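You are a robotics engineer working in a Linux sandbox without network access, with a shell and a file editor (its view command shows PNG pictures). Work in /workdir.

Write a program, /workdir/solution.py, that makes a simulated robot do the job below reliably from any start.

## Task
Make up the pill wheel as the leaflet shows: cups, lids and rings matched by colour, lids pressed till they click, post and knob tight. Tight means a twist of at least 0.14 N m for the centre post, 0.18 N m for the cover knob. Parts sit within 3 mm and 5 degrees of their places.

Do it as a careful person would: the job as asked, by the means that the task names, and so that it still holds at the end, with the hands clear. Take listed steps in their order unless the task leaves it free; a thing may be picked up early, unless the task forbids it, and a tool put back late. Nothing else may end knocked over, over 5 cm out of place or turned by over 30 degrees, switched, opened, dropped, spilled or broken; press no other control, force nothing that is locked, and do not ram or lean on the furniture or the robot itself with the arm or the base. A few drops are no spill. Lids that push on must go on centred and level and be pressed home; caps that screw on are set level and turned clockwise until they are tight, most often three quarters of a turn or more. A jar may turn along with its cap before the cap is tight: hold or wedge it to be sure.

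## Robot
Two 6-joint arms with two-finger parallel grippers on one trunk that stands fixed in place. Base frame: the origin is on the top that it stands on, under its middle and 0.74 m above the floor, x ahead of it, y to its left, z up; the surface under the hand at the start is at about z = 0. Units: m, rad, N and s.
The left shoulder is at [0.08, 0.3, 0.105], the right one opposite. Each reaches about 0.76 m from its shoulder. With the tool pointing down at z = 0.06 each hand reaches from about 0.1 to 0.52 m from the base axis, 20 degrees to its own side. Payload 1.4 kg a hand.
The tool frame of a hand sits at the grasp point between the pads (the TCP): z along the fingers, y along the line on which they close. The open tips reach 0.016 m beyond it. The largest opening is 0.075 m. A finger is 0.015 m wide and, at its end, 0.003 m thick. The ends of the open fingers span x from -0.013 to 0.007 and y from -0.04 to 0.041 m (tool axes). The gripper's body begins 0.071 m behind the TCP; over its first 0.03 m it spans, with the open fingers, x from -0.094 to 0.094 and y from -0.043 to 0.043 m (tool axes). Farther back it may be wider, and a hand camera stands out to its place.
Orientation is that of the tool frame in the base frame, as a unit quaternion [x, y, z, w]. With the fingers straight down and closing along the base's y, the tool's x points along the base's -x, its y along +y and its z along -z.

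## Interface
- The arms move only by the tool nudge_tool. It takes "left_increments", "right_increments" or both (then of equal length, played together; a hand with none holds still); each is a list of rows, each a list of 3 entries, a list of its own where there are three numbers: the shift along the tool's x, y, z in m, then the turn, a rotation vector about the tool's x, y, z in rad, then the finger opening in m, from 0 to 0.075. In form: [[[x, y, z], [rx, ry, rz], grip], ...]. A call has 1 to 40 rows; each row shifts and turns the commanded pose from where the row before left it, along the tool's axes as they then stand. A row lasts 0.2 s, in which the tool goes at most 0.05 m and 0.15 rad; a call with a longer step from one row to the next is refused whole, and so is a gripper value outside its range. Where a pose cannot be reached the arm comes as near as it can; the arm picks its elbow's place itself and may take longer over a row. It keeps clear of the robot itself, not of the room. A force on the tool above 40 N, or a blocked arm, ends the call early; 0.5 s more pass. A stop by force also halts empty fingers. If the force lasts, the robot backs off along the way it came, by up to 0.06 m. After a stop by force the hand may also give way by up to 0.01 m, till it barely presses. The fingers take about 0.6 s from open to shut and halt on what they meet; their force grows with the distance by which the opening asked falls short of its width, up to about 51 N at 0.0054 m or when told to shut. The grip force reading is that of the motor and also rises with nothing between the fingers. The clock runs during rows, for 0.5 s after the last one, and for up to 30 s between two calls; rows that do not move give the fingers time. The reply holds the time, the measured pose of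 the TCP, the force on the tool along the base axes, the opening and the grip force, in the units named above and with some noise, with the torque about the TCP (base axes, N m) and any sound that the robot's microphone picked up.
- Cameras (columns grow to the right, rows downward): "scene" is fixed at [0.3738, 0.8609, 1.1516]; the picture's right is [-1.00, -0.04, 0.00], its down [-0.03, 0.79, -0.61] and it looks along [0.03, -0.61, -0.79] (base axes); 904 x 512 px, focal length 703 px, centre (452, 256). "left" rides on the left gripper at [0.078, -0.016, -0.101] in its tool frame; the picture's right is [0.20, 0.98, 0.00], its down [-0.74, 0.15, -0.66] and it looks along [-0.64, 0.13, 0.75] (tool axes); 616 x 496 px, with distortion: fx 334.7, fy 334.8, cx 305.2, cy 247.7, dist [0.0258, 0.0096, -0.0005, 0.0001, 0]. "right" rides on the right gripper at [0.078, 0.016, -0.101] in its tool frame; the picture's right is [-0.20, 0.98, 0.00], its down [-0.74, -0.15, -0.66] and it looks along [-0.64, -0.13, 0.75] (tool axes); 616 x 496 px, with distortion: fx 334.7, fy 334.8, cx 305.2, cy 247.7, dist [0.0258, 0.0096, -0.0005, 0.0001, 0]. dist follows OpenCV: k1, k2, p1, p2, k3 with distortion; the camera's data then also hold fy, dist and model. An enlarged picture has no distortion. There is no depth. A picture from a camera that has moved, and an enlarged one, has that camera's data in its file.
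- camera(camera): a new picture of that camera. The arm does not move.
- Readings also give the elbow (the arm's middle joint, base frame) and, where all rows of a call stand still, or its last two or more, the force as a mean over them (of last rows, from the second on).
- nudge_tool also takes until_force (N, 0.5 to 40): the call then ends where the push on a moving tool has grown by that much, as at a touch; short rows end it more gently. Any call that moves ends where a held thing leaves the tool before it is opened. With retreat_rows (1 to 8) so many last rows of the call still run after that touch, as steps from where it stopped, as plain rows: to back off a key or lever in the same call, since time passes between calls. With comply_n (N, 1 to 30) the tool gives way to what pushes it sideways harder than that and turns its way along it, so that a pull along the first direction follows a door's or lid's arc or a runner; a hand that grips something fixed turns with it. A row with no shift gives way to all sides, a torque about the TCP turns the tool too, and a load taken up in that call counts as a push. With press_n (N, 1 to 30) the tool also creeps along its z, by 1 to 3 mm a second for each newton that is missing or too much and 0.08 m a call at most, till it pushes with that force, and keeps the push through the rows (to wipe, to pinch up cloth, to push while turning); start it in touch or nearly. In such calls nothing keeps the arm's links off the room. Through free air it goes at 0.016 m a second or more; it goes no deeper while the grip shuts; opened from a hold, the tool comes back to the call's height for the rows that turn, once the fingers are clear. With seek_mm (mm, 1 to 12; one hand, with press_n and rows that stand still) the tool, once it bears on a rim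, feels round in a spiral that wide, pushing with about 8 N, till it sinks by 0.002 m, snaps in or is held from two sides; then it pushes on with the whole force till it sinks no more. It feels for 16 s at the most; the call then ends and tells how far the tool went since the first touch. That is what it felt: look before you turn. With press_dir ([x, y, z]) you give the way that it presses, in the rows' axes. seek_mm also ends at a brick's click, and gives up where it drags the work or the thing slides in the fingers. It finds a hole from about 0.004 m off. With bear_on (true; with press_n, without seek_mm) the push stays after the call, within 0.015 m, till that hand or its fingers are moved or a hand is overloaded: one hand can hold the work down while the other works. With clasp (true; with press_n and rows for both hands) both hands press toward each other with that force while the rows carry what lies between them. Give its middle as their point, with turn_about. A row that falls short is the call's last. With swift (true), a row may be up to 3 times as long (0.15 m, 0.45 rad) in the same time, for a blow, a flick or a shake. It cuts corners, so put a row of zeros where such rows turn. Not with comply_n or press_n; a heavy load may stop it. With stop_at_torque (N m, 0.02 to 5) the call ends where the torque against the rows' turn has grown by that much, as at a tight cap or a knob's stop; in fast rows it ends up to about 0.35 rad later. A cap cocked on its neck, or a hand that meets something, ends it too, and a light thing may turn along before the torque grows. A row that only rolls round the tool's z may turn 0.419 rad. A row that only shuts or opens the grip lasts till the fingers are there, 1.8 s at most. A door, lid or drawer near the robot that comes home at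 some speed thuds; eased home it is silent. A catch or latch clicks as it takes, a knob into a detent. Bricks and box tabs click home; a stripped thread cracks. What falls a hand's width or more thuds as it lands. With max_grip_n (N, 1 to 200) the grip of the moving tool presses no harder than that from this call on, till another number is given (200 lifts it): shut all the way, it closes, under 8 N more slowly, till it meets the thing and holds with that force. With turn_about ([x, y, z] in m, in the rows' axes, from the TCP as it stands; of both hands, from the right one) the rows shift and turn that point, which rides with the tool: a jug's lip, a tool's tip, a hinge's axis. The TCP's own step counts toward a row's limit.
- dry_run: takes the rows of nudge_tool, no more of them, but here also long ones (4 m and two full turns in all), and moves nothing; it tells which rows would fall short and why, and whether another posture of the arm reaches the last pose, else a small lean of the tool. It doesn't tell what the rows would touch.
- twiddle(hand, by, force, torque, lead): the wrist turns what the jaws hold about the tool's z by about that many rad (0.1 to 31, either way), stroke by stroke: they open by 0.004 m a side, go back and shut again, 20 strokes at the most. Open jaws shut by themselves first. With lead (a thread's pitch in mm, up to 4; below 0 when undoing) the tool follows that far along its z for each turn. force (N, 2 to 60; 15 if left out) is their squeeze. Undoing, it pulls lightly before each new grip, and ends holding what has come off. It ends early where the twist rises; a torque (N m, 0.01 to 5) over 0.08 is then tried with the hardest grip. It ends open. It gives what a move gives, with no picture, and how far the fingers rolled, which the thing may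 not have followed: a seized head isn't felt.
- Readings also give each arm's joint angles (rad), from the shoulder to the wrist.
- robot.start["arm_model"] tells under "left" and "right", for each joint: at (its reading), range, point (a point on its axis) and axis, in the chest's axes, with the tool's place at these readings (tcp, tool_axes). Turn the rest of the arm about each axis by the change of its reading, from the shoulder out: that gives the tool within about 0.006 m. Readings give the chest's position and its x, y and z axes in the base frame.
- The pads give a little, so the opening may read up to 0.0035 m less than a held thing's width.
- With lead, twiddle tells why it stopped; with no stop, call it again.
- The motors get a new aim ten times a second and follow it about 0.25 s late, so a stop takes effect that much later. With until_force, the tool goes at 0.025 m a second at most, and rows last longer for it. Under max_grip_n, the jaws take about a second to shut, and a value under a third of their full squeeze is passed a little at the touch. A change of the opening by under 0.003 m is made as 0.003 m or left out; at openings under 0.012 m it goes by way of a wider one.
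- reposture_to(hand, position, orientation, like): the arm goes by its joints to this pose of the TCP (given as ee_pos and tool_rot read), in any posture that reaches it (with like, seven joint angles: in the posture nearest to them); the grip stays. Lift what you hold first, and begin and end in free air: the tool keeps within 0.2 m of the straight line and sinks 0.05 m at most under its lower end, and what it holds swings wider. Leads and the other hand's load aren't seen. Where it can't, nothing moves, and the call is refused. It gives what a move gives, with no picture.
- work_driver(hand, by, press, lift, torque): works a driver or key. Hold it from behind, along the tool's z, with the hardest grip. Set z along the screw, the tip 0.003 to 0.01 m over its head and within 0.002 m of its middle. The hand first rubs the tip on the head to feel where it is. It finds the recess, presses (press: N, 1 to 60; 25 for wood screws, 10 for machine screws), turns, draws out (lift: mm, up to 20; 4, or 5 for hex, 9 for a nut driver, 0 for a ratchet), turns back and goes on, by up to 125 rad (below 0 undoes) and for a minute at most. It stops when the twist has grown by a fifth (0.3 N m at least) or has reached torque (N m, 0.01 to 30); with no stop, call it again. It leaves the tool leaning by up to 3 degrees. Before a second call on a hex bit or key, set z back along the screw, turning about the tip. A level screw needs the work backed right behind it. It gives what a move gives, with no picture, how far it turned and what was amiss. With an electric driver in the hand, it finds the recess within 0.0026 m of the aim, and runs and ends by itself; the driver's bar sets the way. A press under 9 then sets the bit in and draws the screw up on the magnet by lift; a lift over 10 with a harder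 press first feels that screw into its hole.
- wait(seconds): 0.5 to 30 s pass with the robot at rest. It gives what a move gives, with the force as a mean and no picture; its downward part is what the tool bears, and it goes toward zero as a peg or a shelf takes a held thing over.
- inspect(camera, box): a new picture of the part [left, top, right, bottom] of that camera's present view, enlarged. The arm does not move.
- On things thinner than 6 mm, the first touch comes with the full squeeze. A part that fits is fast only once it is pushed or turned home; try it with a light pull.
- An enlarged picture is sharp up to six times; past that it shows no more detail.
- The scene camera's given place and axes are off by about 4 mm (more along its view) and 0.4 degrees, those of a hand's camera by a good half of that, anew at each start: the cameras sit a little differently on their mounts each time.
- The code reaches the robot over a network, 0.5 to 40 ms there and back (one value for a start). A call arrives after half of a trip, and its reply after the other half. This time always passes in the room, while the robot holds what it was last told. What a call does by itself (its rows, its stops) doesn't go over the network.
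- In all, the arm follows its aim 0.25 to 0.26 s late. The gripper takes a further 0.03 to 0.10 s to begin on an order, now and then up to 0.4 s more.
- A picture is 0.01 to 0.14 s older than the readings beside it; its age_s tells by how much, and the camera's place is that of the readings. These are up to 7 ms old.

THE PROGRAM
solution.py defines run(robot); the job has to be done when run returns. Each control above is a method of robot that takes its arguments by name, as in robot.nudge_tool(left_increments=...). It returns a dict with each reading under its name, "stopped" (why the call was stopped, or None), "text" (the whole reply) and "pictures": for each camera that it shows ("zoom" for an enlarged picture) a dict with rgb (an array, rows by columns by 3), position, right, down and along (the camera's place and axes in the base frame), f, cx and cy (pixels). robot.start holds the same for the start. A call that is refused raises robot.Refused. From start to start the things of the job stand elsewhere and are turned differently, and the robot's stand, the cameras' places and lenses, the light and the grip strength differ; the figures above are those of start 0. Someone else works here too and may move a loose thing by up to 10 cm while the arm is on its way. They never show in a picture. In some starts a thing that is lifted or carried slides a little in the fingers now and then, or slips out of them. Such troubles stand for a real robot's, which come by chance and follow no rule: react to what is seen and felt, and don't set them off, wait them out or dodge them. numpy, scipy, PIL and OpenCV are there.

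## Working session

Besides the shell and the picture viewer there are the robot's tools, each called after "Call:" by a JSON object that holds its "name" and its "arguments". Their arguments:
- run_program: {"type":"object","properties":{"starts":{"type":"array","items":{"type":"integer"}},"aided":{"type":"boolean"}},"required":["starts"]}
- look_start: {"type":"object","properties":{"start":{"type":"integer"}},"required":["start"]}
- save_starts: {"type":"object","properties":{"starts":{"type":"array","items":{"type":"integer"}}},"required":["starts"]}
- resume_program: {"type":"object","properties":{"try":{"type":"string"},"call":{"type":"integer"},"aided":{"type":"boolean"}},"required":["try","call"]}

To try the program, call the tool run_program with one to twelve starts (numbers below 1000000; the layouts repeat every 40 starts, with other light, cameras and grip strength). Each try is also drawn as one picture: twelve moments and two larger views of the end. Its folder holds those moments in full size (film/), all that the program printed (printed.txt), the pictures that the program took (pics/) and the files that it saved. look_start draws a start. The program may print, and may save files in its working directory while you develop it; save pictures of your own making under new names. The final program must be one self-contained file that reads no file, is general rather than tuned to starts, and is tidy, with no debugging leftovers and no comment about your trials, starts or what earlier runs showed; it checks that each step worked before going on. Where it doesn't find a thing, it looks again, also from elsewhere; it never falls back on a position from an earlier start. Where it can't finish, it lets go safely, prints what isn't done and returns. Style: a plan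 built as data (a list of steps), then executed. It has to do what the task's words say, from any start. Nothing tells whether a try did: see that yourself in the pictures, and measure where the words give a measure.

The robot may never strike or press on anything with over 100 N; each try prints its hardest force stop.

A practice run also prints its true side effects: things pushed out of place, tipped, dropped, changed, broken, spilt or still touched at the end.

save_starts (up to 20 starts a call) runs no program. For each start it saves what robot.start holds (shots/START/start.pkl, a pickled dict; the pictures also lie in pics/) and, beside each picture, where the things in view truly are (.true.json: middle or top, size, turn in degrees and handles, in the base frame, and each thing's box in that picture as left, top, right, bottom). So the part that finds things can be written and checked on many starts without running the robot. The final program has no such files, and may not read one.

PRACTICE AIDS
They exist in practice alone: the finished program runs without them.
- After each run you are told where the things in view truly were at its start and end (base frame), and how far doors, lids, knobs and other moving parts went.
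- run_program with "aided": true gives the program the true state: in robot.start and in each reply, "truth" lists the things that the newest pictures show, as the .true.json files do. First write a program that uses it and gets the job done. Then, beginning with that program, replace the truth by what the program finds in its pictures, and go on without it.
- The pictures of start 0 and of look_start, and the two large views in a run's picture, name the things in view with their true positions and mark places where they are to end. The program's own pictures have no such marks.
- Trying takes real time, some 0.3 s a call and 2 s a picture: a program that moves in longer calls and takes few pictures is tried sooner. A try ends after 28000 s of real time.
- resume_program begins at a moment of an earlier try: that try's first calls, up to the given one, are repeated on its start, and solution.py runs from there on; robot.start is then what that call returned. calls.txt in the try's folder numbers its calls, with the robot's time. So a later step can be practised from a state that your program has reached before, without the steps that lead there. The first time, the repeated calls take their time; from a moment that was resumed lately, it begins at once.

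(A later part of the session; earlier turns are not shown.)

View /workdir/view/a.png

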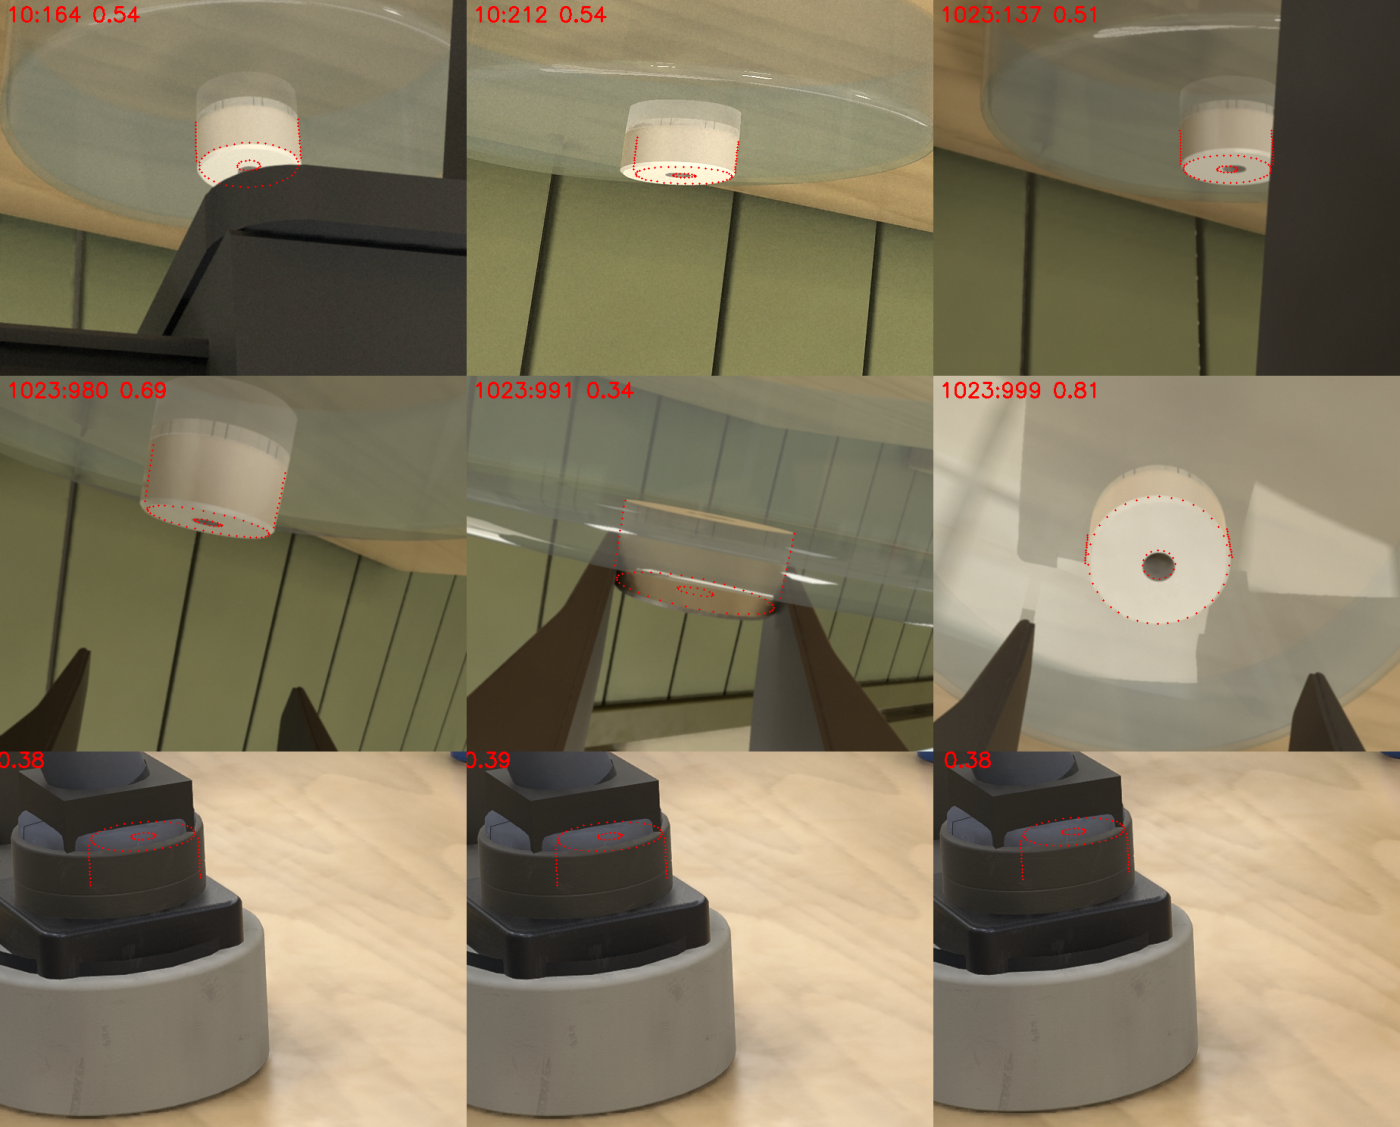

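```bash
cd /workdir && wc -l src/*.py && cat src/a_head.py src/b_view.py
```

```text
  108 src/a_head.py
  273 src/b_view.py
  213 src/c_arm.py
  273 src/d_table.py
  186 src/e_survey.py
  185 src/f_sight.py
  222 src/g_hands.py
  179 src/h_fit.py
  102 src/i_plan.py
 1741 total
"""Makes up the pill wheel: post, cups, lids, cover and knob, in the leaflet's order.

The left hand assembles with its fingers upright. Things beyond that reach are
first fetched to a free spot, by the right hand or by the leaning left hand.
Every grasp and every fit is lined up and checked with the hand's own camera.
"""
import itertools
from dataclasses import dataclass
from functools import cached_property, lru_cache

import cv2
import numpy as np
from scipy.optimize import least_squares
from scipy.spatial import ConvexHull
from scipy.spatial.transform import Rotation

# The kit. Outlines are solids of revolution: (radius, height) of each rim, in metres.
COLOURS = ("red", "orange", "yellow", "green", "blue", "purple", "pink")  # clockwise
DECK = 0.014
RING_CIRCLE = 0.058
DISC = ((0.1, 0.0), (0.1, 0.0125), (0.0985, DECK))
RING = ((0.021, DECK), (0.021, DECK + 0.009))
STUD_TOP = 0.025
POST_BODY, POST_TOP = 0.042, 0.068
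COVER_RADIUS, COVER_ROOF, BORE_RADIUS = 0.085, 0.042, 0.0037
SEAT_HEIGHTS = {"post": DECK, "cup": DECK, "lid": DECK + 0.0215, "cover": DECK + 0.002, "knob": DECK + 0.059}
SHAPES = {
    "cup": ((0.015, 0.0), (0.01735, 0.002), (0.0174, 0.0215), (0.0156, 0.0265), (0.0152, 0.028)),
    "lid": ((0.0178, 0.0), (0.0176, 0.0103), (0.0167, 0.0113)),
    "knob": ((0.0143, 0.0), (0.0147, 0.014), (0.012, 0.018)),
    "post": ((0.0126, 0.0), (0.0124, POST_BODY)),
    "cover": ((0.0169, 0.04), (0.0169, 0.0558), (0.016, 0.057)),
}
HUES = {  # first hue, last hue, least and greatest saturation
    "red": (-6, 16, 0.52, 1.0), "orange": (16, 34, 0.62, 1.0), "yellow": (37, 62, 0.6, 1.0),
    "green": (85, 148, 0.25, 1.0), "teal": (150, 192, 0.25, 1.0), "blue": (198, 245, 0.22, 1.0),
    "purple": (250, 308, 0.22, 1.0), "pink": (312, 367, 0.13, 0.56),
}
HUES_IN_SHEEN = {"red": (4, 14, 0.36, 1.0), "orange": (17, 29.5, 0.48, 1.0), "yellow": (43, 66, 0.42, 1.0)}
WHITE_TINT, GRIPPER_TINT = (1.04, 1.0, 0.93), (1.09, 1.0, 0.85)

UP = np.array([0.0, 0.0, 1.0])
FINGERS_DOWN = np.diag([-1.0, 1.0, -1.0])


class Trouble(Exception):
    """A step did not come out as it should."""


def turn(vector):
    return cv2.Rodrigues(np.asarray(vector, float))[0]


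def turn_vector(matrix):
    return Rotation.from_matrix(matrix).as_rotvec()


def heading(angle):
    return np.array([np.cos(angle), np.sin(angle), 0.0])


def bearing(vector):
    return np.arctan2(vector[1], vector[0])


def wrap(angle):
    return (angle + np.pi) % (2 * np.pi) - np.pi


def span(a, b):
    """Distance between two places, seen from above."""
    return float(np.hypot(a[0] - b[0], a[1] - b[1]))


@dataclass
class Pose:
    R: np.ndarray
    p: np.ndarray

    def __matmul__(self, other):
        if isinstance(other, Pose):
            return Pose(self.R @ other.R, self.R @ other.p + self.p)
        return np.asarray(other, float) @ self.R.T + self.p

    def inverse(self):
        return Pose(self.R.T, -self.R.T @ self.p)

    def shifted(self, by):
        return Pose(self.R, self.p + by)

    @property
    def tilt(self):
        return float(np.arccos(np.clip(self.R[2, 2], -1, 1)))


def standing(place, yaw=0.0):
    return Pose(turn(UP * yaw), np.array(place, float))


def facing(yaw, pitch=0.0):
    """Tool axes with a level closing line, the fingers leaning toward yaw by pitch."""
    return turn(UP * yaw) @ turn([0, -pitch, 0]) @ FINGERS_DOWN


def ring_place(colour):
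    return RING_CIRCLE * heading(-2 * np.pi * COLOURS.index(colour) / len(COLOURS))


# ---------------------------------------------------------------- pictures

class View:
    """A picture without distortion, and the pose of the camera that took it."""

    def __init__(self, picture, gains=(1.0, 1.0, 1.0)):
        self.focal = np.array([picture["f"], picture.get("fy", picture["f"])], float)
        self.centre = np.array([picture["cx"], picture["cy"]], float)
        self.K = np.array([[self.focal[0], 0, self.centre[0]], [0, self.focal[1], self.centre[1]], [0, 0, 1]])
        rgb = np.ascontiguousarray(picture["rgb"])
        if "dist" in picture:
            rgb = cv2.undistort(rgb, self.K, np.array(picture["dist"], float))
        axes = np.array([picture["right"], picture["down"], picture["along"]], float).T
        self.pose = Pose(Rotation.from_matrix(axes).as_matrix(), np.array(picture["position"], float))
        self.size = np.array(rgb.shape[1::-1])
        self.rgb = np.minimum(rgb * np.float32(gains) / 255, 1)
        self.light = self.rgb ** 2.2
        self.tone = cv2.transform(np.log(self.rgb + 0.08), np.array([[1, -1, 0], [0, -1, 1], [0.13, 0.13, 0.13]]))
        smooth = cv2.GaussianBlur(self.rgb, (0, 0), 0.8)
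        self.hue, self.sat, self.val = cv2.split(cv2.cvtColor(smooth, cv2.COLOR_RGB2HSV))
        wood = self.coloured(26, 47, 0.24, 0.6) & (self.val > 0.35)
        enough = wood.mean() > 0.03
        self.wood_val = float(np.percentile(self.val[wood], 60)) if enough else float(np.median(self.val))
        self.wood_sat = float(np.median(self.sat[wood])) if enough else 0.38
        self.masks = {}
        self.gripper = self.mask("dark")

    def project(self, points):
        local = (np.asarray(points, float) - self.pose.p) @ self.pose.R
        return local[..., :2] / np.maximum(local[..., 2:], 1e-3) * self.focal + self.centre

    def scale(self, point):
        """Pixels to a metre at that point."""
        return self.focal[0] / max((point - self.pose.p) @ self.pose.R[:, 2], 1e-3)

    def shows(self, point, margin=0.0):
        """Whether the point, with this many metres round it, is inside the picture."""
        pixel, rim = self.project(point), margin * self.scale(point)
        return bool((pixel > rim).all() and (pixel < self.size - rim).all())

    def covered(self, balls):
        """A mask of what these spheres hide."""
        hidden = np.zeros(self.val.shape, np.float32)
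        for *middle, radius in balls:
            if radius * self.scale(middle) < 0.4 * self.focal[0]:
                cv2.circle(hidden, self.project(middle).clip(-5000, 5000).astype(int).tolist(), int(radius * self.scale(middle)), 1, -1)
        return hidden

    def coloured(self, first, last, least, most):
        return ((self.hue - first) % 360 < last - first) & (self.sat > least) & (self.sat <= most)

    def mask(self, paint):
        """How well each pixel agrees with a paint, from 0 to 1."""
        if paint not in self.masks:
            value = self.val / self.wood_val
            if paint in HUES:
                found = self.coloured(*HUES[paint]) & (value > 0.14)
                if paint in HUES_IN_SHEEN:
                    found |= self.coloured(*HUES_IN_SHEEN[paint]) & (value > 0.95)
            elif paint.startswith("pale"):
                first, last = HUES[paint.split()[1]][:2]
                found = self.coloured(first - 8, last + 8, 0.08, 1.0)
            elif paint == "grey":
                found = np.clip((0.85 - self.sat / self.wood_sat) / 0.3, 0, 1) * (value > 0.3) * (value < 1.0)
            elif paint == "clear":
                found = np.clip((0.85 - self.sat / self.wood_sat) / 0.3, 0, 1) * (value > 0.45)
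            elif paint == "paper":
                found = (self.sat < 0.62 * self.wood_sat) & (value > 0.6)
            elif paint == "white":
                whiteness = self.val * (1 - self.sat)
                found = np.clip((whiteness / np.median(whiteness) - 1.1) / 0.2, 0, 1)
            else:
                found = (value < 0.48) & (self.sat < 0.4)
            self.masks[paint] = found.astype(np.float32)
        return self.masks[paint]


def white_balance(colours, tint):
    """Gains for red, green and blue that give these colours the tint they have in plain light."""
    levels = np.log(colours.reshape(-1, 3) + 0.004)
    cast = np.median(levels - levels[:, 1:2], axis=0) - np.log(tint)
    return np.exp(-0.8 * (cast - cast.mean()))


class Camera:
    """A camera, freed of its colour cast. That shows on the white points named, or else on the hand's own gripper."""

    def __init__(self, robot, name, whites=None):
        self.robot, self.name = robot, name
        first = View(robot.start["pictures"][name])
        self.given, self.focal, self.centre, self.size = first.pose, first.focal, first.centre, first.size
        if whites is None:
            self.gains = white_balance(first.rgb[-70:-6, self.size[0] // 3:-self.size[0] // 3], GRIPPER_TINT)
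        else:
            colours = [colour for colour in sample(first.rgb, first.project(whites)) if 0.45 < colour.max() < 0.98]
            self.gains = white_balance(np.array(colours + [WHITE_TINT] * 10), WHITE_TINT)

    def view(self, pose, at=None, radius=0.04):
        """A new picture; enlarged round a point, if one is named, as seen from the camera's pose."""
        if at is None:
            return View(self.robot.camera(camera=self.name)["pictures"][self.name], self.gains)
        local = pose.inverse() @ at
        depth = max(local[2], 0.03)
        half = self.size * np.clip(radius * self.focal[0] * np.linalg.norm(local) / depth ** 2 / self.size[1], 1 / 12, 0.5)
        middle = np.clip(local[:2] / depth * self.focal + self.centre, half, self.size - half)
        box = np.concatenate([middle - half, middle + half]).round().tolist()
        return View(self.robot.inspect(camera=self.name, box=box)["pictures"]["zoom"], self.gains)

    def look(self, at=None, radius=0.04):
        return self.view(self.given, at, radius)


def sample(image, pixels):
    grid = np.asarray(pixels, np.float32)
    rows = grid.reshape(-1, grid.shape[-2], 2)
    return cv2.remap(image, rows, None, cv2.INTER_LINEAR).reshape(grid.shape[:-1] + image.shape[2:])


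def rims(shape, place=(0.0, 0.0, 0.0), count=60):
    angles = np.linspace(0, 2 * np.pi, count, endpoint=False)
    circle = np.stack([np.cos(angles), np.sin(angles), 0 * angles], 1)
    return np.concatenate([circle * radius + UP * height for radius, height in shape]) + place


def silhouette(view, pose, points):
    pixels = view.project(pose @ points).astype(np.float32)
    order = cv2.convexHull(pixels, returnPoints=False)[:, 0]
    return points[order], pixels[order]


def outline(view, pose, points, count=64):
    """Evenly spaced points on a convex solid's outline, their pixels and outward normals."""
    corners, pixels = silhouette(view, pose, points)
    sides = np.roll(pixels, -1, 0) - pixels
    lengths = np.linalg.norm(sides, axis=1) + 1e-9
    ends = np.cumsum(lengths)
    along = (np.arange(count) + 0.5) * ends[-1] / count
    side = np.searchsorted(ends, along)
    part = (1 - (ends[side] - along) / lengths[side])[:, None]
    spots = corners[side] * (1 - part) + np.roll(corners, -1, 0)[side] * part
    seen = view.project(pose @ spots)
    normals = sides[side][:, ::-1] * [1, -1] / lengths[side][:, None]
    normals *= np.sign(((seen - pixels.mean(0)) * normals).sum(1))[:, None]
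    return spots, seen, normals


def paint_tone(view, paint, pixels):
    """The colour that a paint has within this outline, or None if it isn't there."""
    left, top = np.clip(pixels.min(0), 0, view.size).astype(int)
    right, bottom = np.clip(pixels.max(0) + 1, 0, view.size).astype(int)
    inside = np.zeros((bottom - top, right - left), np.uint8)
    if inside.size:
        cv2.fillConvexPoly(inside, (pixels - [left, top]).astype(np.int32), 1)
    tones = view.tone[top:bottom, left:right][inside * view.mask(paint)[top:bottom, left:right] > 0.5]
    return np.median(tones, axis=0) if len(tones) > 10 else None


def edge_offsets(view, paint, pixels, normals, reach):
    """How far along each normal the paint ends; nan where it doesn't, or where a finger hides it."""
    tone = paint_tone(view, paint, pixels)
    if tone is None:
        return np.full(len(pixels), np.nan)
    steps = np.arange(-reach - 5, reach + 5.1, 0.5)
    line = pixels[:, None] + normals[:, None] * steps[:, None]
    unlike = np.square(sample(view.tone, line) - tone).sum(2)
    total = np.cumsum(1 - np.minimum(unlike / max(np.percentile(unlike[:, -4:].mean(1), 45), 0.01), 1), 1)
    fall = (2 * total[:, 7:-7] - total[:, :-14] - total[:, 14:]) / 7
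    near = 1 - 0.4 * (steps[7:-7] / (reach + 2)) ** 2
    best = np.argmax(fall * near, 1)
    rough = steps[7:-7][best] + 0.25
    change = np.square(np.diff(sample(view.light, line), axis=1)).sum(2) + 1e-12
    middles = steps[:-1] + 0.25
    for width in (2.0, 1.5):
        weight = change * np.exp(-0.5 * ((middles - rough[:, None]) / width) ** 2)
        rough = (weight * middles).sum(1) / weight.sum(1)
    beyond = pixels + normals * (rough[:, None] + 4)
    good = ((beyond > 6) & (beyond < view.size - 6)).all(1) & (fall[np.arange(len(best)), best] > 0.2)
    return np.where(good & (sample(view.gripper, beyond) < 0.5), rough, np.nan)


def fit(view, solids, guess, slack, sway, hidden_by=()):
    """Pulls the outlines of painted solids onto the picture's edges.

    slack (m) and sway (rad) say how far off the guess may be; hidden_by lists pixel
    polygons where no edge is to be taken. Returns the pose and the share of the
    outline in view that lies on an edge.
    """
    middle = np.mean([points.mean(0) for _, points in solids], 0)
    pose, share = guess, 0.0
    widest = max(3.0, min(40.0, np.max(slack) * view.scale(guess @ middle)))
    looseness = np.concatenate([np.broadcast_to(slack, 3), np.broadcast_to(sway, 3)])
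    for reach in (widest, 0.6 * widest + 1, 0.25 * widest + 2, 3.0, 2.5):
        shapes = [(paint, silhouette(view, pose, points)[1]) for paint, points in solids]
        found, in_picture, in_all = [], 0, 0
        for index, (paint, points) in enumerate(solids):
            spots, pixels, normals = outline(view, pose, points)
            covers = [s for i, (p, s) in enumerate(shapes) if p == paint and i != index] + list(hidden_by)
            free = np.array([all(cv2.pointPolygonTest(c, tuple(map(float, u)), True) < -3 for c in covers) for u in pixels])
            offsets = edge_offsets(view, paint, pixels, normals, reach)
            good = free & np.isfinite(offsets)
            in_picture += np.sum(free & ((pixels > 8) & (pixels < view.size - 8)).all(1) & (sample(view.gripper, pixels + 4 * normals) < 0.5))
            in_all += np.sum(free)
            found.append((spots[good], (pixels + normals * offsets[:, None])[good], normals[good]))
        spots, edges, normals = (np.concatenate(column) for column in zip(*found))
        if len(spots) < 12:
            return guess, 0.0
        for _ in range(4):
            world, pivot = pose @ spots, pose @ middle
            miss = ((view.project(world) - edges) * normals).sum(1)
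            pull = np.stack([((view.project(world + 1e-5 * axis) - edges) * normals).sum(1) - miss for axis in np.eye(3)], 1) / 1e-5
            slopes = np.hstack([pull, np.cross(world - pivot, pull)])
            weights = 1 / (1 + (miss / (0.3 * reach)) ** 2) / max(4.0, 0.1 * reach ** 2)
            moved = np.concatenate([pivot - guess @ middle, turn_vector(pose.R @ guess.R.T)])
            normal = slopes.T @ (slopes * weights[:, None]) + np.diag(looseness ** -2.0)
            step = -np.linalg.solve(normal, slopes.T @ (weights * miss) + moved * looseness ** -2.0)
            R = turn(step[3:]) @ pose.R
            pose = Pose(R, pivot + step[:3] - R @ middle)
        share = np.sum(np.abs(miss) < 1.0 + 0.00025 * view.scale(pivot)) / max(in_picture, 0.75 * in_all / len(solids) ** 0.5)
    return pose, share


def match(view, paint, points, guess, slack):
    """Slides a solid's silhouette over the picture; returns the pose where it agrees best, and how well."""
    middle = guess @ points.mean(0)
    at = view.project(middle)
    shape = silhouette(view, guess, points)[1] - at
    shrink = min(1.0, 14 / np.abs(shape).max())
    body = np.zeros((45, 45), np.uint8)
    cv2.fillConvexPoly(body, np.round(shape * shrink + 22).astype(np.int32), 1)
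    band = cv2.dilate(body, np.ones((9, 9), np.uint8)) - body
    kernel = (body / body.sum() - 0.7 * band / band.sum()).astype(np.float32)
    small = cv2.resize(view.mask(paint), None, fx=shrink, fy=shrink, interpolation=cv2.INTER_AREA)
    score = cv2.filter2D(small, -1, kernel, borderType=cv2.BORDER_CONSTANT)
    pixels = (np.stack(np.indices(score.shape)[::-1], -1) + 0.5) / shrink - 0.5
    score[np.linalg.norm(pixels - at, axis=2) > slack * view.scale(middle) + 1 / shrink] = -1
    best = np.unravel_index(np.argmax(score), score.shape)
    shift = view.pose.R[:, :2] @ (pixels[best] - at) / view.scale(middle)
    ray = (middle + shift - view.pose.p) / np.linalg.norm(middle + shift - view.pose.p)
    return guess.shifted(shift + ray * np.clip(shift[2] / max(-ray[2], 0.1), -slack, slack)), float(score[best])


def edge_slants(view, blur):
    """The slant of the edge at each pixel, as a vector at twice its angle; short where the edge is faint."""
    smooth = cv2.GaussianBlur(np.log(view.rgb + 0.08), (0, 0), blur)
    across, down = (cv2.Sobel(smooth, -1, *order) * blur / 8 for order in ((1, 0), (0, 1)))
    slants = np.dstack([(down ** 2 - across ** 2).sum(2), -2 * (across * down).sum(2)])
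    return slants / ((across ** 2 + down ** 2).sum(2, keepdims=True) + 0.0003)


def hub_edges(view, pose):
    """Points on the top, the bore and the two sides of the cover's hub, and the way that each edge runs."""
    (radius, _), _, (top_radius, top) = SHAPES["cover"]
    circles = np.vstack([rims(((top_radius, top),), count=40), rims(((BORE_RADIUS, top),), count=16)])
    aside = heading(bearing(pose.inverse() @ view.pose.p) + np.pi / 2)
    sides = [side * radius * aside + UP * height for side in (-1, 1) for height in np.linspace(COVER_ROOF, top - 0.002, 12)]
    return pose @ np.vstack([circles, sides]), np.vstack([np.cross(UP, circles), [0.01 * UP] * len(sides)]) @ pose.R.T


def match_hub(view, guess, slack):
    """Shifts the cover till its hub's edges lie on the picture's, whatever their colour; returns the pose and how well."""
    pose = guess
    for reach, step in ((slack, 0.001), (0.0012, 0.0003), (0.0004, 0.0001)):
        points, ways = hub_edges(view, pose)
        slant = 2 * bearing((view.project(points + 0.01 * ways) - view.project(points)).T)
        ray = points.mean(0) - view.pose.p
        aside, along = np.arange(-reach, reach + step / 2, step), np.linspace(-1, 1, 7) * min(5 * reach, slack)
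        shifts = np.array(list(itertools.product(aside, aside, along))) @ [*view.pose.R.T[:2], ray / np.linalg.norm(ray)]
        slants = edge_slants(view, max(1.2, 0.45 * step * view.scale(points[0])))
        scores = (sample(slants, view.project(points + shifts[:, None])) * np.c_[np.cos(slant), np.sin(slant)]).sum(2).mean(1)
        pose = pose.shifted(shifts[np.argmax(scores)])
    return pose, float(scores.max())
```

```bash
cd /workdir && cat src/c_arm.py src/d_table.py
```

```text
# ---------------------------------------------------------------- arms

UPPER_ARM, FOREARM, WRIST_LINK = 0.264, 0.2522, 0.074
SHOULDER_OUT, SHOULDER_UP, ELBOW_BEND = 0.02, 0.105, 0.2404
CRANK = np.array([0.044, 0.0, 0.1664])  # from the grasp point to the wrist
STOP_WEIGHTS = np.array([1, 1, 0.4, 1, 1, 1])  # a nearly straight elbow has little reach left to give
WIDE_OPEN = 0.075
STILL = [0.0, 0.0, 0.0]
# What an arm's readings may be off by: joint zeros, place and slant of its foot, droop of the wrist, camera mount.
ERROR_SPREAD = np.array([0.02] * 3 + [0.05] * 3 + [0.015] * 3 + [0.008] * 2 + [0.02] * 2 + [0.004] * 3)


def linkage(root, joints):
    """Shoulder, elbow, forearm's end and wrist, and the pose of the tool."""
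    swing, lift, elbow, nod, lean, roll = joints
    out = heading(swing)
    pitch = np.pi - ELBOW_BEND - lift - elbow - nod
    links = [root + SHOULDER_OUT * out + SHOULDER_UP * UP]
    for length, slope in ((UPPER_ARM, lift), (FOREARM, lift + elbow), (WRIST_LINK, np.pi - pitch)):
        links.append(links[-1] + length * (np.sin(slope) * out + np.cos(slope) * UP))
    axes = wrist_axes(swing, pitch, lean, roll)
    return np.array(links), Pose(axes @ FINGERS_DOWN, links[-1] - axes @ CRANK)


def wrist_axes(swing, pitch, lean, roll):
    return turn(UP * swing) @ turn([0, -pitch, 0]) @ turn([lean, 0, 0]) @ turn(UP * roll)


def to_polar(root, pose):
    """Swing and radius of the wrist, height of the grasp point, and the hand's pitch, lean and roll."""
    axes = pose.R @ FINGERS_DOWN
    wrist = pose.p + axes @ CRANK - root
    local = turn(-UP * bearing(wrist)) @ axes
    return np.array([bearing(wrist), np.hypot(wrist[0], wrist[1]), pose.p[2], np.arctan2(-local[0, 2], local[2, 2]),
                     -np.arcsin(np.clip(local[1, 2], -1, 1)), np.arctan2(local[1, 0], local[1, 1])])


def from_polar(root, polar):
    swing, radius, height, pitch, lean, roll = polar
    axes = wrist_axes(swing, pitch, lean, roll)
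    place = root + radius * heading(swing) - axes @ CRANK
    return Pose(axes @ FINGERS_DOWN, np.array([place[0], place[1], height]))


def joints_for(root, pose):
    swing, radius, height, pitch, lean, roll = to_polar(root, pose)
    out = radius - WRIST_LINK * np.sin(pitch) - SHOULDER_OUT
    up = height + (pose.R @ FINGERS_DOWN @ CRANK)[2] + WRIST_LINK * np.cos(pitch) - SHOULDER_UP
    stretch = (out ** 2 + up ** 2 - UPPER_ARM ** 2 - FOREARM ** 2) / (2 * UPPER_ARM * FOREARM)
    elbow = np.arccos(np.clip(stretch, -1, 1))
    lift = np.arctan2(out, up) - np.arctan2(FOREARM * np.sin(elbow), UPPER_ARM + FOREARM * np.cos(elbow))
    return np.array([swing, lift, elbow, np.pi - ELBOW_BEND - pitch - lift - elbow, lean, roll])


def joint_errors(joints, errors):
    pitch = np.pi - ELBOW_BEND - joints[1:4].sum()
    return errors[:6] + [0, 0, 0, errors[11] * np.sin(pitch), errors[12] * np.sin(joints[4]), 0]


class Arm:
    """One arm. Its poses are true ones; what the motors read is corrected by the calibration."""

    def __init__(self, robot, side):
        self.robot, self.side = robot, side
        self.sign = 1 if side == "left" else -1
        self.root = np.array([0.06, 0.3 * self.sign, 0.0])
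        back, inward = 2.58, 3.02
        self.lowest = np.array([-inward if self.sign > 0 else -back, -1.53, 0.1, -1.53, -1.53, -2.05])
        self.highest = np.array([back if self.sign > 0 else inward, 2.05, 2.8, 1.53, 1.53, 2.05])
        self.errors = np.zeros(len(ERROR_SPREAD))
        self.calibrated = False
        self.gap = WIDE_OPEN
        self.load = self.hold = None  # the thing in the hand, and its pose in the tool's axes
        self.hold_as_seen = None
        self.clicked = False
        self.note(robot.start)
        self.camera = Camera(robot, side)
        self.mount = self.reading.inverse() @ self.camera.given
        self.mount_shift = np.zeros(3)

    def note(self, reply):
        self.reply = reply
        self.reading = Pose(Rotation.from_quat(reply[self.side + "_tool_rot"]).as_matrix(),
                            np.array(reply[self.side + "_ee_pos"], float))
        self.opening = reply[self.side + "_opening"]

    def foot(self, errors):
        slant = turn([errors[9], errors[10], 0])
        return Pose(slant, self.root - slant @ self.root + errors[6:9])

    def true_pose(self, reading, errors):
        joints = joints_for(self.root, reading)
        return self.foot(errors) @ linkage(self.root, joints + joint_errors(joints, errors))[1]

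    def lens(self, errors):
        """The camera's pose in the tool's axes."""
        return Pose(turn(errors[13:16]) @ self.mount.R, self.mount.p + self.mount_shift)

    @property
    def pose(self):
        return self.true_pose(self.reading, self.errors)

    def joints(self, pose):
        """What the joints have to read for the tool to be there."""
        true = joints_for(self.root, self.foot(self.errors).inverse() @ pose)
        return true - joint_errors(true - joint_errors(true, self.errors), self.errors)

    def reserve(self, pose):
        """How far the nearest joint stays from its stop, in rad; negative beyond reach."""
        read = self.joints(pose)
        both = np.array([read, read + joint_errors(read, self.errors)])
        return float(min(((both - self.lowest) * STOP_WEIGHTS).min(), (self.highest - both).min()))

    def aim(self, pose):
        """The reading that brings the tool there, or as near as the joints allow."""
        return linkage(self.root, np.clip(self.joints(pose), self.lowest + 0.01, self.highest - 0.01))[1]

    def nearest(self, pose, reserve=0.07):
        """The pose, leaned out and drawn in just enough to be within reach."""
        out = heading(bearing(pose.p - self.root))
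        for lean in np.arange(0.0, 0.7, 0.025):
            eased = Pose(turn(np.cross(out, UP) * lean) @ pose.R, pose.p - 0.05 * lean * out)
            if self.reserve(eased) > reserve:
                return eased
        return self.true_pose(self.aim(pose), self.errors)

    def rows(self, path):
        rows, last = [], self.reading
        for pose in path:
            aim = self.aim(pose)
            for between in line(last, aim, 0.045, 0.14):
                step = last.inverse() @ between
                rows.append([step.p.tolist(), turn_vector(step.R).tolist(), self.gap])
                last = between
        return rows

    def keeps_clear(self, path):
        """Asks the robot whether the arm could follow the path without meeting the robot itself."""
        aims = [self.reading] + [self.aim(pose) for pose in path[::-1][::len(path) // 40 + 1][::-1]]
        steps = [a.inverse() @ b for a, b in zip(aims, aims[1:])]
        rows = [[step.p.tolist(), turn_vector(step.R).tolist(), self.gap] for step in steps]
        return not rows or "would meet" not in self.robot.dry_run(**{self.side + "_increments": rows})["text"]

    def play(self, rows, **options):
        """Runs the rows; tells whether they ended at the torque that the options name."""
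        for first in range(0, len(rows), 40):
            self.note(self.robot.nudge_tool(**{self.side + "_increments": rows[first:first + 40]}, **options))
            self.clicked |= any(sound in self.reply["text"] for sound in ("snap", "click"))
            if self.reply["stopped"]:
                if "stop_at_torque" in options and "torque" in self.reply["stopped"]:
                    return True
                raise Trouble(f"the {self.side} arm {self.reply['stopped']}")
            if "out of reach" in self.reply["text"]:
                break
        return False

    def pause(self, count=1):
        return [[STILL, STILL, self.gap]] * count

    def follow(self, path, **options):
        return self.play(self.rows(path) + self.pause(), **options)

    def move(self, goal, pace=0.02, **options):
        return self.follow(line(self.pose, goal, pace, 0.12), **options)

    def settle(self, goal, within=0.001, tries=4):
        """Nudges the trailing joints on until the tool is at the goal, by half steps once it has overshot."""
        before, part = np.zeros(3), 1.0
        for _ in range(tries):
            miss, swivel = goal.p - self.pose.p, turn_vector(goal.R @ self.pose.R.T)
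            if np.linalg.norm(miss * [1, 1, 0.6]) < within and np.linalg.norm(swivel) < 20 * within:
                return
            if miss @ before < -0.6 * before @ before:
                part = 0.6
            before = miss
            self.move(Pose(turn(part * swivel) @ self.pose.R, self.pose.p + part * miss))

    def press(self, force, depth=0.012):
        """Creeps straight down, by about that depth at most, until it pushes with that force."""
        self.play(self.pause(3 + int(depth / 0.0024)), press_n=force, press_dir=(self.pose.R.T @ -UP).tolist())

    def rise(self, height):
        goal = self.nearest(above(self.pose, height), 0.035)
        self.move(goal)
        self.settle(goal, 0.005, tries=2)

    def jaws(self, gap, **options):
        self.gap = float(np.clip(gap, 0, WIDE_OPEN))
        self.play(self.pause(3), **options)

    def grips(self, thing):
        return -0.006 < self.opening - thing.width < 0.002

    def look(self, at=None, radius=0.04):
        view = self.camera.view(self.pose @ self.lens(self.errors), at, radius)
        self.reading = view.pose @ self.mount.inverse()
        view.pose = self.pose @ self.lens(self.errors)
        view.gripper = view.gripper * view.covered(arm_balls(self, self.pose, self.opening)[0] + [0, 0, 0, 0.005])
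        return view


def above(pose, height):
    """Up from a pose of the tool; a leaning hand also draws back a little."""
    return pose.shifted(height * (UP - 0.35 * pose.R[:, 2] * [1, 1, 0]))


def line(start, end, pace, twist):
    """Poses in even steps after start, up to end."""
    shift, swivel = end.p - start.p, turn_vector(end.R @ start.R.T)
    count = int(max(np.linalg.norm(shift) / pace, np.linalg.norm(swivel) / twist)) + 1
    return [Pose(turn(swivel * k / count) @ start.R, start.p + shift * k / count) for k in range(1, count + 1)]


# ---------------------------------------------------------------- the table and the room on it

BULK = {  # radius, bottom and top of the cylinders that enclose each kind of thing
    "cup": ((0.0175, 0.0, 0.028),), "lid": ((0.018, 0.0, 0.011),), "knob": ((0.015, 0.0, 0.018),),
    "post": ((0.013, 0.0, POST_BODY), (0.003, POST_BODY, POST_TOP)),
    "cover": ((COVER_RADIUS, 0.0, COVER_ROOF), (0.017, COVER_ROOF, 0.057)),
}
PAGE_WIDTH, PAGE_HEIGHT, PAGE_LEAN = 0.42, 0.297, 0.49
WALL_BEHIND_PAGE = 0.22
LEDGE_HEIGHT, LEDGE_DEPTH = 0.37, 0.035  # on the wall
TUCKED = 0.21  # from an arm's foot to its wrist
FIXTURES = np.array([[0, 0, 0.05, 0.04], [0, 0, 0.04, 0.1]]  # x, y, radius, top: the mast's foot and the arms' feet
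                    + [[0.06, y, 0.045, 0.15] for y in (-0.3, 0.3)]
                    + [[0.06 + x, y + side, 0.024, 0.012] for y in (-0.3, 0.3) for x in (-0.016, 0.016)
                       for side in (-0.08, -0.05, 0.05, 0.08)])
MAST = np.array([[-0.35 * rise, 0, 0.08 + rise, 0.025] for rise in np.arange(0.02, 0.45, 0.025)])


@dataclass(eq=False)
class Thing:
    """A loose part. Its pose has the origin in the middle of its underside, and z along its axis."""
    kind: str
    paint: str
    pose: Pose = None
    fitted: bool = False
    tried: tuple = ()  # arms and tool axes with which taking it has failed

    def __str__(self):
        return f"{self.paint} {self.kind}" if self.kind in ("cup", "lid") else self.kind

    @cached_property
    def points(self):
        return rims(SHAPES[self.kind])

    @property
    def middle(self):
        return self.pose @ self.points.mean(0)

    @property
    def upright(self):
        return self.pose.tilt < 0.4

    @property
    def radius(self):
        return BULK[self.kind][0][0]

    @property
    def least_share(self):
        """How much of its outline has to be seen. The grey post stands out little."""
        return 0.3 if self.kind == "post" else 0.5

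    @property
    def width(self):
        """Where the fingers take it."""
        return 2 * max(radius for radius, _ in SHAPES[self.kind])

    def pillars(self, pose):
        if pose.tilt < 0.4:
            return [[*pose.p[:2], radius, pose.p[2] + top] for radius, _, top in BULK[self.kind]]
        discs = [(pose @ (UP * height), radius) for radius, bottom, top in BULK[self.kind]
                 for height in np.linspace(bottom, top, 4)]
        return [[*middle[:2], radius, middle[2] + radius] for middle, radius in discs]

    @cached_property
    def shell(self):
        """Points that stand for the thing while it is carried."""
        circles = [(radius, height) for radius, bottom, top in BULK[self.kind] for height in (bottom, top)]
        circles += [(radius, 0.0) for radius in np.arange(0.01, self.radius - 0.01, 0.02)]
        return rims(circles, count=32 if self.kind == "cover" else 8)


@lru_cache(maxsize=64)
def hand_balls(gap, sign):
    """Spheres that fill the fingers, the gripper and its camera: x, y, z in the tool's axes, and radius."""
    balls = []
    for z in (0.0145, 0.008, 0.0, -0.01, -0.022, -0.036, -0.052):
        radius = np.interp(z, (-0.06, -0.04, -0.02, 0.0, 0.016), (0.013, 0.011, 0.0065, 0.003, 0.0015))
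        first, last = 0.007 - radius, z - 0.021 + 1.4 * radius
        for x in np.linspace(first, last, int((first - last) / max(1.3 * radius, 0.005)) + 2):
            balls += [[x, side * (gap / 2 + radius), z, radius] for side in (-1, 1)]
    balls += [[x, y, -0.085, 0.02] for x in (-0.076, -0.044, -0.012) for y in (-0.025, 0.0, 0.025)]
    balls += [[-0.044, 0, z, 0.033] for z in (-0.11, -0.14)]
    balls += [[0.03, -0.006 * sign, -0.12, 0.01], [0.055, -0.011 * sign, -0.115, 0.01], [0.084, -0.017 * sign, -0.109, 0.0185]]
    return np.array(balls)


def arm_balls(arm, pose, gap):
    """Spheres for the hand, for wrist and forearm, and for the upper arm."""
    hand = hand_balls(round(gap, 3), arm.sign)
    joints = joints_for(arm.root, pose)
    shoulder, elbow, cuff, wrist = linkage(arm.root, joints)[0]
    ahead = np.cross(wrist - cuff, np.cross(heading(joints[0]), UP)) / -WRIST_LINK
    fore = [wrist, wrist + 0.055 * ahead] + [cuff + (elbow - cuff) * part for part in np.linspace(0, 1, 6)]
    upper = [shoulder + (elbow - shoulder) * part for part in np.linspace(0, 1, 7)]
    return (np.column_stack([pose @ hand[:, :3], hand[:, 3]]),
            np.column_stack([fore, np.full(len(fore), 0.038)]), np.column_stack([upper, np.full(len(upper), 0.033)]))


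def gap_to_pillars(balls, pillars):
    if not len(pillars):
        return 1.0
    aside = np.linalg.norm(balls[:, None, :2] - pillars[:, :2], axis=2) - pillars[:, 2]
    above = balls[:, None, 2] - pillars[:, 3]
    distance = np.hypot(np.maximum(aside, 0), np.maximum(above, 0)) + np.minimum(np.maximum(aside, above), 0)
    return float((distance - balls[:, 3:]).min())


def gap_to_balls(balls, others):
    return float((np.linalg.norm(balls[:, None, :3] - others[:, :3], axis=2) - balls[:, 3:] - others[:, 3]).min())


class Table:
    """What is known to stand on the table."""

    def __init__(self, robot):
        self.robot = robot
        self.left, self.right = self.arms = Arm(robot, "left"), Arm(robot, "right")
        links = [linkage(arm.root, joints_for(arm.root, arm.reading))[0] for arm in self.arms]
        self.scene = Camera(robot, "scene", np.vstack([np.linspace(*ends[k:k + 2], 60)[18:42] for ends in links for k in (0, 1)]))
        self.wheel = None  # its x points to the red ring
        self.leaflet = None  # origin in the middle of the page's lower edge, x out of the page
        self.last_seen = np.array([0.35, 0.15, 0.0])  # where a search begins
        self.ground = FIXTURES[:, :2].tolist()  # places known to lie on the table
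        self.post, self.cover, self.knob = Thing("post", "grey"), Thing("cover", "white"), Thing("knob", "teal")
        self.cups = {colour: Thing("cup", colour) for colour in COLOURS}
        self.lids = {colour: Thing("lid", colour) for colour in COLOURS}
        self.things = [self.post, *self.cups.values(), *self.lids.values(), self.cover, self.knob]

    def seat(self, thing):
        """Where the thing belongs, in the wheel's axes."""
        centre = ring_place(thing.paint) if thing.kind in ("cup", "lid") else np.zeros(3)
        return centre + UP * SEAT_HEIGHTS[thing.kind]

    def move_wheel(self, pose):
        for thing in self.things:
            if thing.fitted:
                thing.pose = standing(pose @ self.seat(thing))
        self.wheel = pose

    def lose(self, thing):
        self.last_seen, thing.pose, thing.tried = thing.pose.p, None, ()

    def lose_wheel(self):
        self.last_seen, self.wheel = self.wheel.p, None

    def standing_things(self):
        held = [arm.load for arm in self.arms]
        return [thing for thing in self.things if thing.pose is not None and thing not in held]

    def on_wheel(self, place):
        return self.wheel is not None and span(place, self.wheel.p) < DISC[0][0]

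    def missing(self):
        return [thing for thing in self.things if thing.pose is None]

    def other(self, arm):
        return self.right if arm is self.left else self.left

    @property
    def fixtures(self):
        """The robot's own feet, where the calibration has found them to stand."""
        return FIXTURES + np.append(self.left.errors[6:8], (0, 0))

    def pillars(self, without=None):
        pillars = [pillar for thing in self.standing_things() if thing is not without for pillar in thing.pillars(thing.pose)]
        if self.wheel is not None:
            x, y, z = self.wheel.p
            pillars += [[x, y, 0.1, z + DECK], [x, y, 0.004, z + STUD_TOP]]
            pillars += [[*(self.wheel @ ring_place(colour))[:2], RING[1][0], z + RING[1][1]] for colour in COLOURS]
        return np.array(pillars + self.fixtures.tolist())

    def gap_to_leaflet(self, balls):
        if self.leaflet is None:
            return 1.0
        x, y, z = (self.leaflet.inverse() @ balls[:, :3]).T
        beyond = np.array([x * np.cos(PAGE_LEAN) + z * np.sin(PAGE_LEAN), np.abs(y) - PAGE_WIDTH / 2,
                           z - PAGE_HEIGHT * np.cos(PAGE_LEAN)])
        page = np.linalg.norm(np.maximum(beyond, 0), axis=0) + np.minimum(beyond.max(0), 0)
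        wall = x + WALL_BEHIND_PAGE - np.clip(z + balls[:, 3] - LEDGE_HEIGHT, 0, LEDGE_DEPTH)
        return float((np.minimum(page, wall) - balls[:, 3]).min())


def berth(table, arm):
    """Where the arm waits: out to its own side, as far as the wall allows."""
    poses = [from_polar(arm.root, [swing * arm.sign, radius, 0.14, 0, 0, 0]) for radius in (0.29, TUCKED) for swing in (1.5, 1.9)]
    return max(poses, key=lambda pose: min(table.gap_to_leaflet(np.vstack(arm_balls(arm, pose, WIDE_OPEN))), 0.06))


class Room:
    """Tells how much room one arm has at a pose, among the things as they stand now.

    The other arm counts as waiting at its berth, with a wide margin, unless the room is for a move right now.
    """

    def __init__(self, table, arm, target=None, target_pose=None, right_now=False, floor=0.0):
        self.table, self.arm, self.floor, other = table, arm, floor, table.other(arm)
        self.pillars = table.pillars(without=target)
        self.aimed_at = np.array(target.pillars(target_pose) if target_pose is not None else [])
        self.balls = np.vstack([MAST, *arm_balls(other, other.pose if right_now else berth(table, other), other.gap)])
        self.balls[:, 3] += 0.0 if right_now else 0.025

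    def at(self, pose, gap, carried=None):
        hand, fore, upper = arm_balls(self.arm, pose, gap)
        if carried is not None:
            hand = np.vstack([hand, np.column_stack([pose @ carried, np.zeros(len(carried))])])
        moving = np.vstack([hand, fore])
        # The table and the thing aimed at are well known, so the hand may come nearer to them.
        known = min((moving[:, 2] - moving[:, 3]).min() - self.floor, gap_to_pillars(moving, self.aimed_at))
        return min(3 * known + 0.006, gap_to_pillars(moving, self.pillars), gap_to_balls(np.vstack([moving, upper]), self.balls),
                   gap_to_balls(np.vstack([hand, fore[:2]]), upper) - 0.025, self.table.gap_to_leaflet(moving))


def routes(table, arm, goal):
    """Paths to the goal, best first: up as far as needed, round the arm's foot, drawn in if need be, and down."""
    room = Room(table, arm, right_now=True)
    carried = None if arm.load is None else arm.hold @ arm.load.shell
    wanted = 0.025 if arm.calibrated else 0.04
    ends = [(pose.p, room.at(pose, arm.gap, carried) - 0.003) for pose in (arm.pose, goal)]
    start, end = (to_polar(arm.root, pose) for pose in (arm.pose, goal))
    hanging = 0.016 if carried is None else max(pose.p[2] - (pose @ carried)[:, 2].min() for pose in (arm.pose, goal))
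    lowest = hanging + (POST_TOP + 0.02 if table.missing() else 0.05)
    tight = []
    detours = itertools.product((0.6, 0.32, 0.24, 0.18), np.arange(lowest, 0.22, 0.02))
    for tucked, height in sorted(detours, key=lambda detour: detour[1] - 0.2 * detour[0]):
        corners = [start.copy() for _ in range(3)] + [end.copy() for _ in range(3)]
        for index in (1, 2, 3, 4):
            corners[index][2] = max(corners[index][2], height)
        for index in (2, 3):
            corners[index][1] = min(corners[index][1], tucked)
        path = []
        for a, b in zip(corners, corners[1:]):
            count = int(np.ceil(np.linalg.norm((b - a) / [0.03 / max(a[1], b[1], 0.25), 0.03, 0.025, 0.11, 0.11, 0.135])))
            path += [arm.nearest(from_polar(arm.root, a + (b - a) * k / count)) for k in range(1, count + 1)]
        spare = min((room.at(pose, arm.gap, carried) - min(wanted, *(had + 0.25 * span(pose.p, place) for place, had in ends))
                     for pose in path), default=0.0)
        if spare >= 0:
            yield path
        elif spare >= 0.008 - wanted:
            tight.append((spare, path))
    yield from (path for _, path in sorted(tight, key=lambda option: -option[0]))


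def passable(table, arm, goal, drop=0.0):
    """Whether the hand gets to the goal, the last stretch straight down, without meeting the robot itself."""
    park(table, table.other(arm))
    leeway = [goal.shifted(0.003 * (heading(angle) - UP)) for angle in np.arange(0, 6, 1.5)]
    paths = routes(table, arm, arm.nearest(above(goal, drop)))
    return any(arm.keeps_clear(path + leeway) for path in itertools.islice(paths, 0, 5, 2))


def travel(table, arm, goal):
    """Takes the hand to the goal, or as near as it reaches, with the other arm out of the way."""
    park(table, table.other(arm))
    go(table, arm, goal)


def go(table, arm, goal):
    goal = arm.nearest(goal)
    for _ in range(4):
        path = next(filter(arm.keeps_clear, routes(table, arm, goal)), None) or next(routes(table, arm, goal), None)
        if path is None:
            raise Trouble(f"the {arm.side} arm has no free way")
        arm.follow(path)
        if np.linalg.norm(arm.pose.p - goal.p) < 0.025 and np.linalg.norm(turn_vector(arm.pose.R @ goal.R.T)) < 0.15:
            return
    raise Trouble(f"the {arm.side} arm falls short")


def park(table, arm):
    if span(arm.pose.p, berth(table, arm).p) > 0.06:
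        go(table, arm, berth(table, arm))
```

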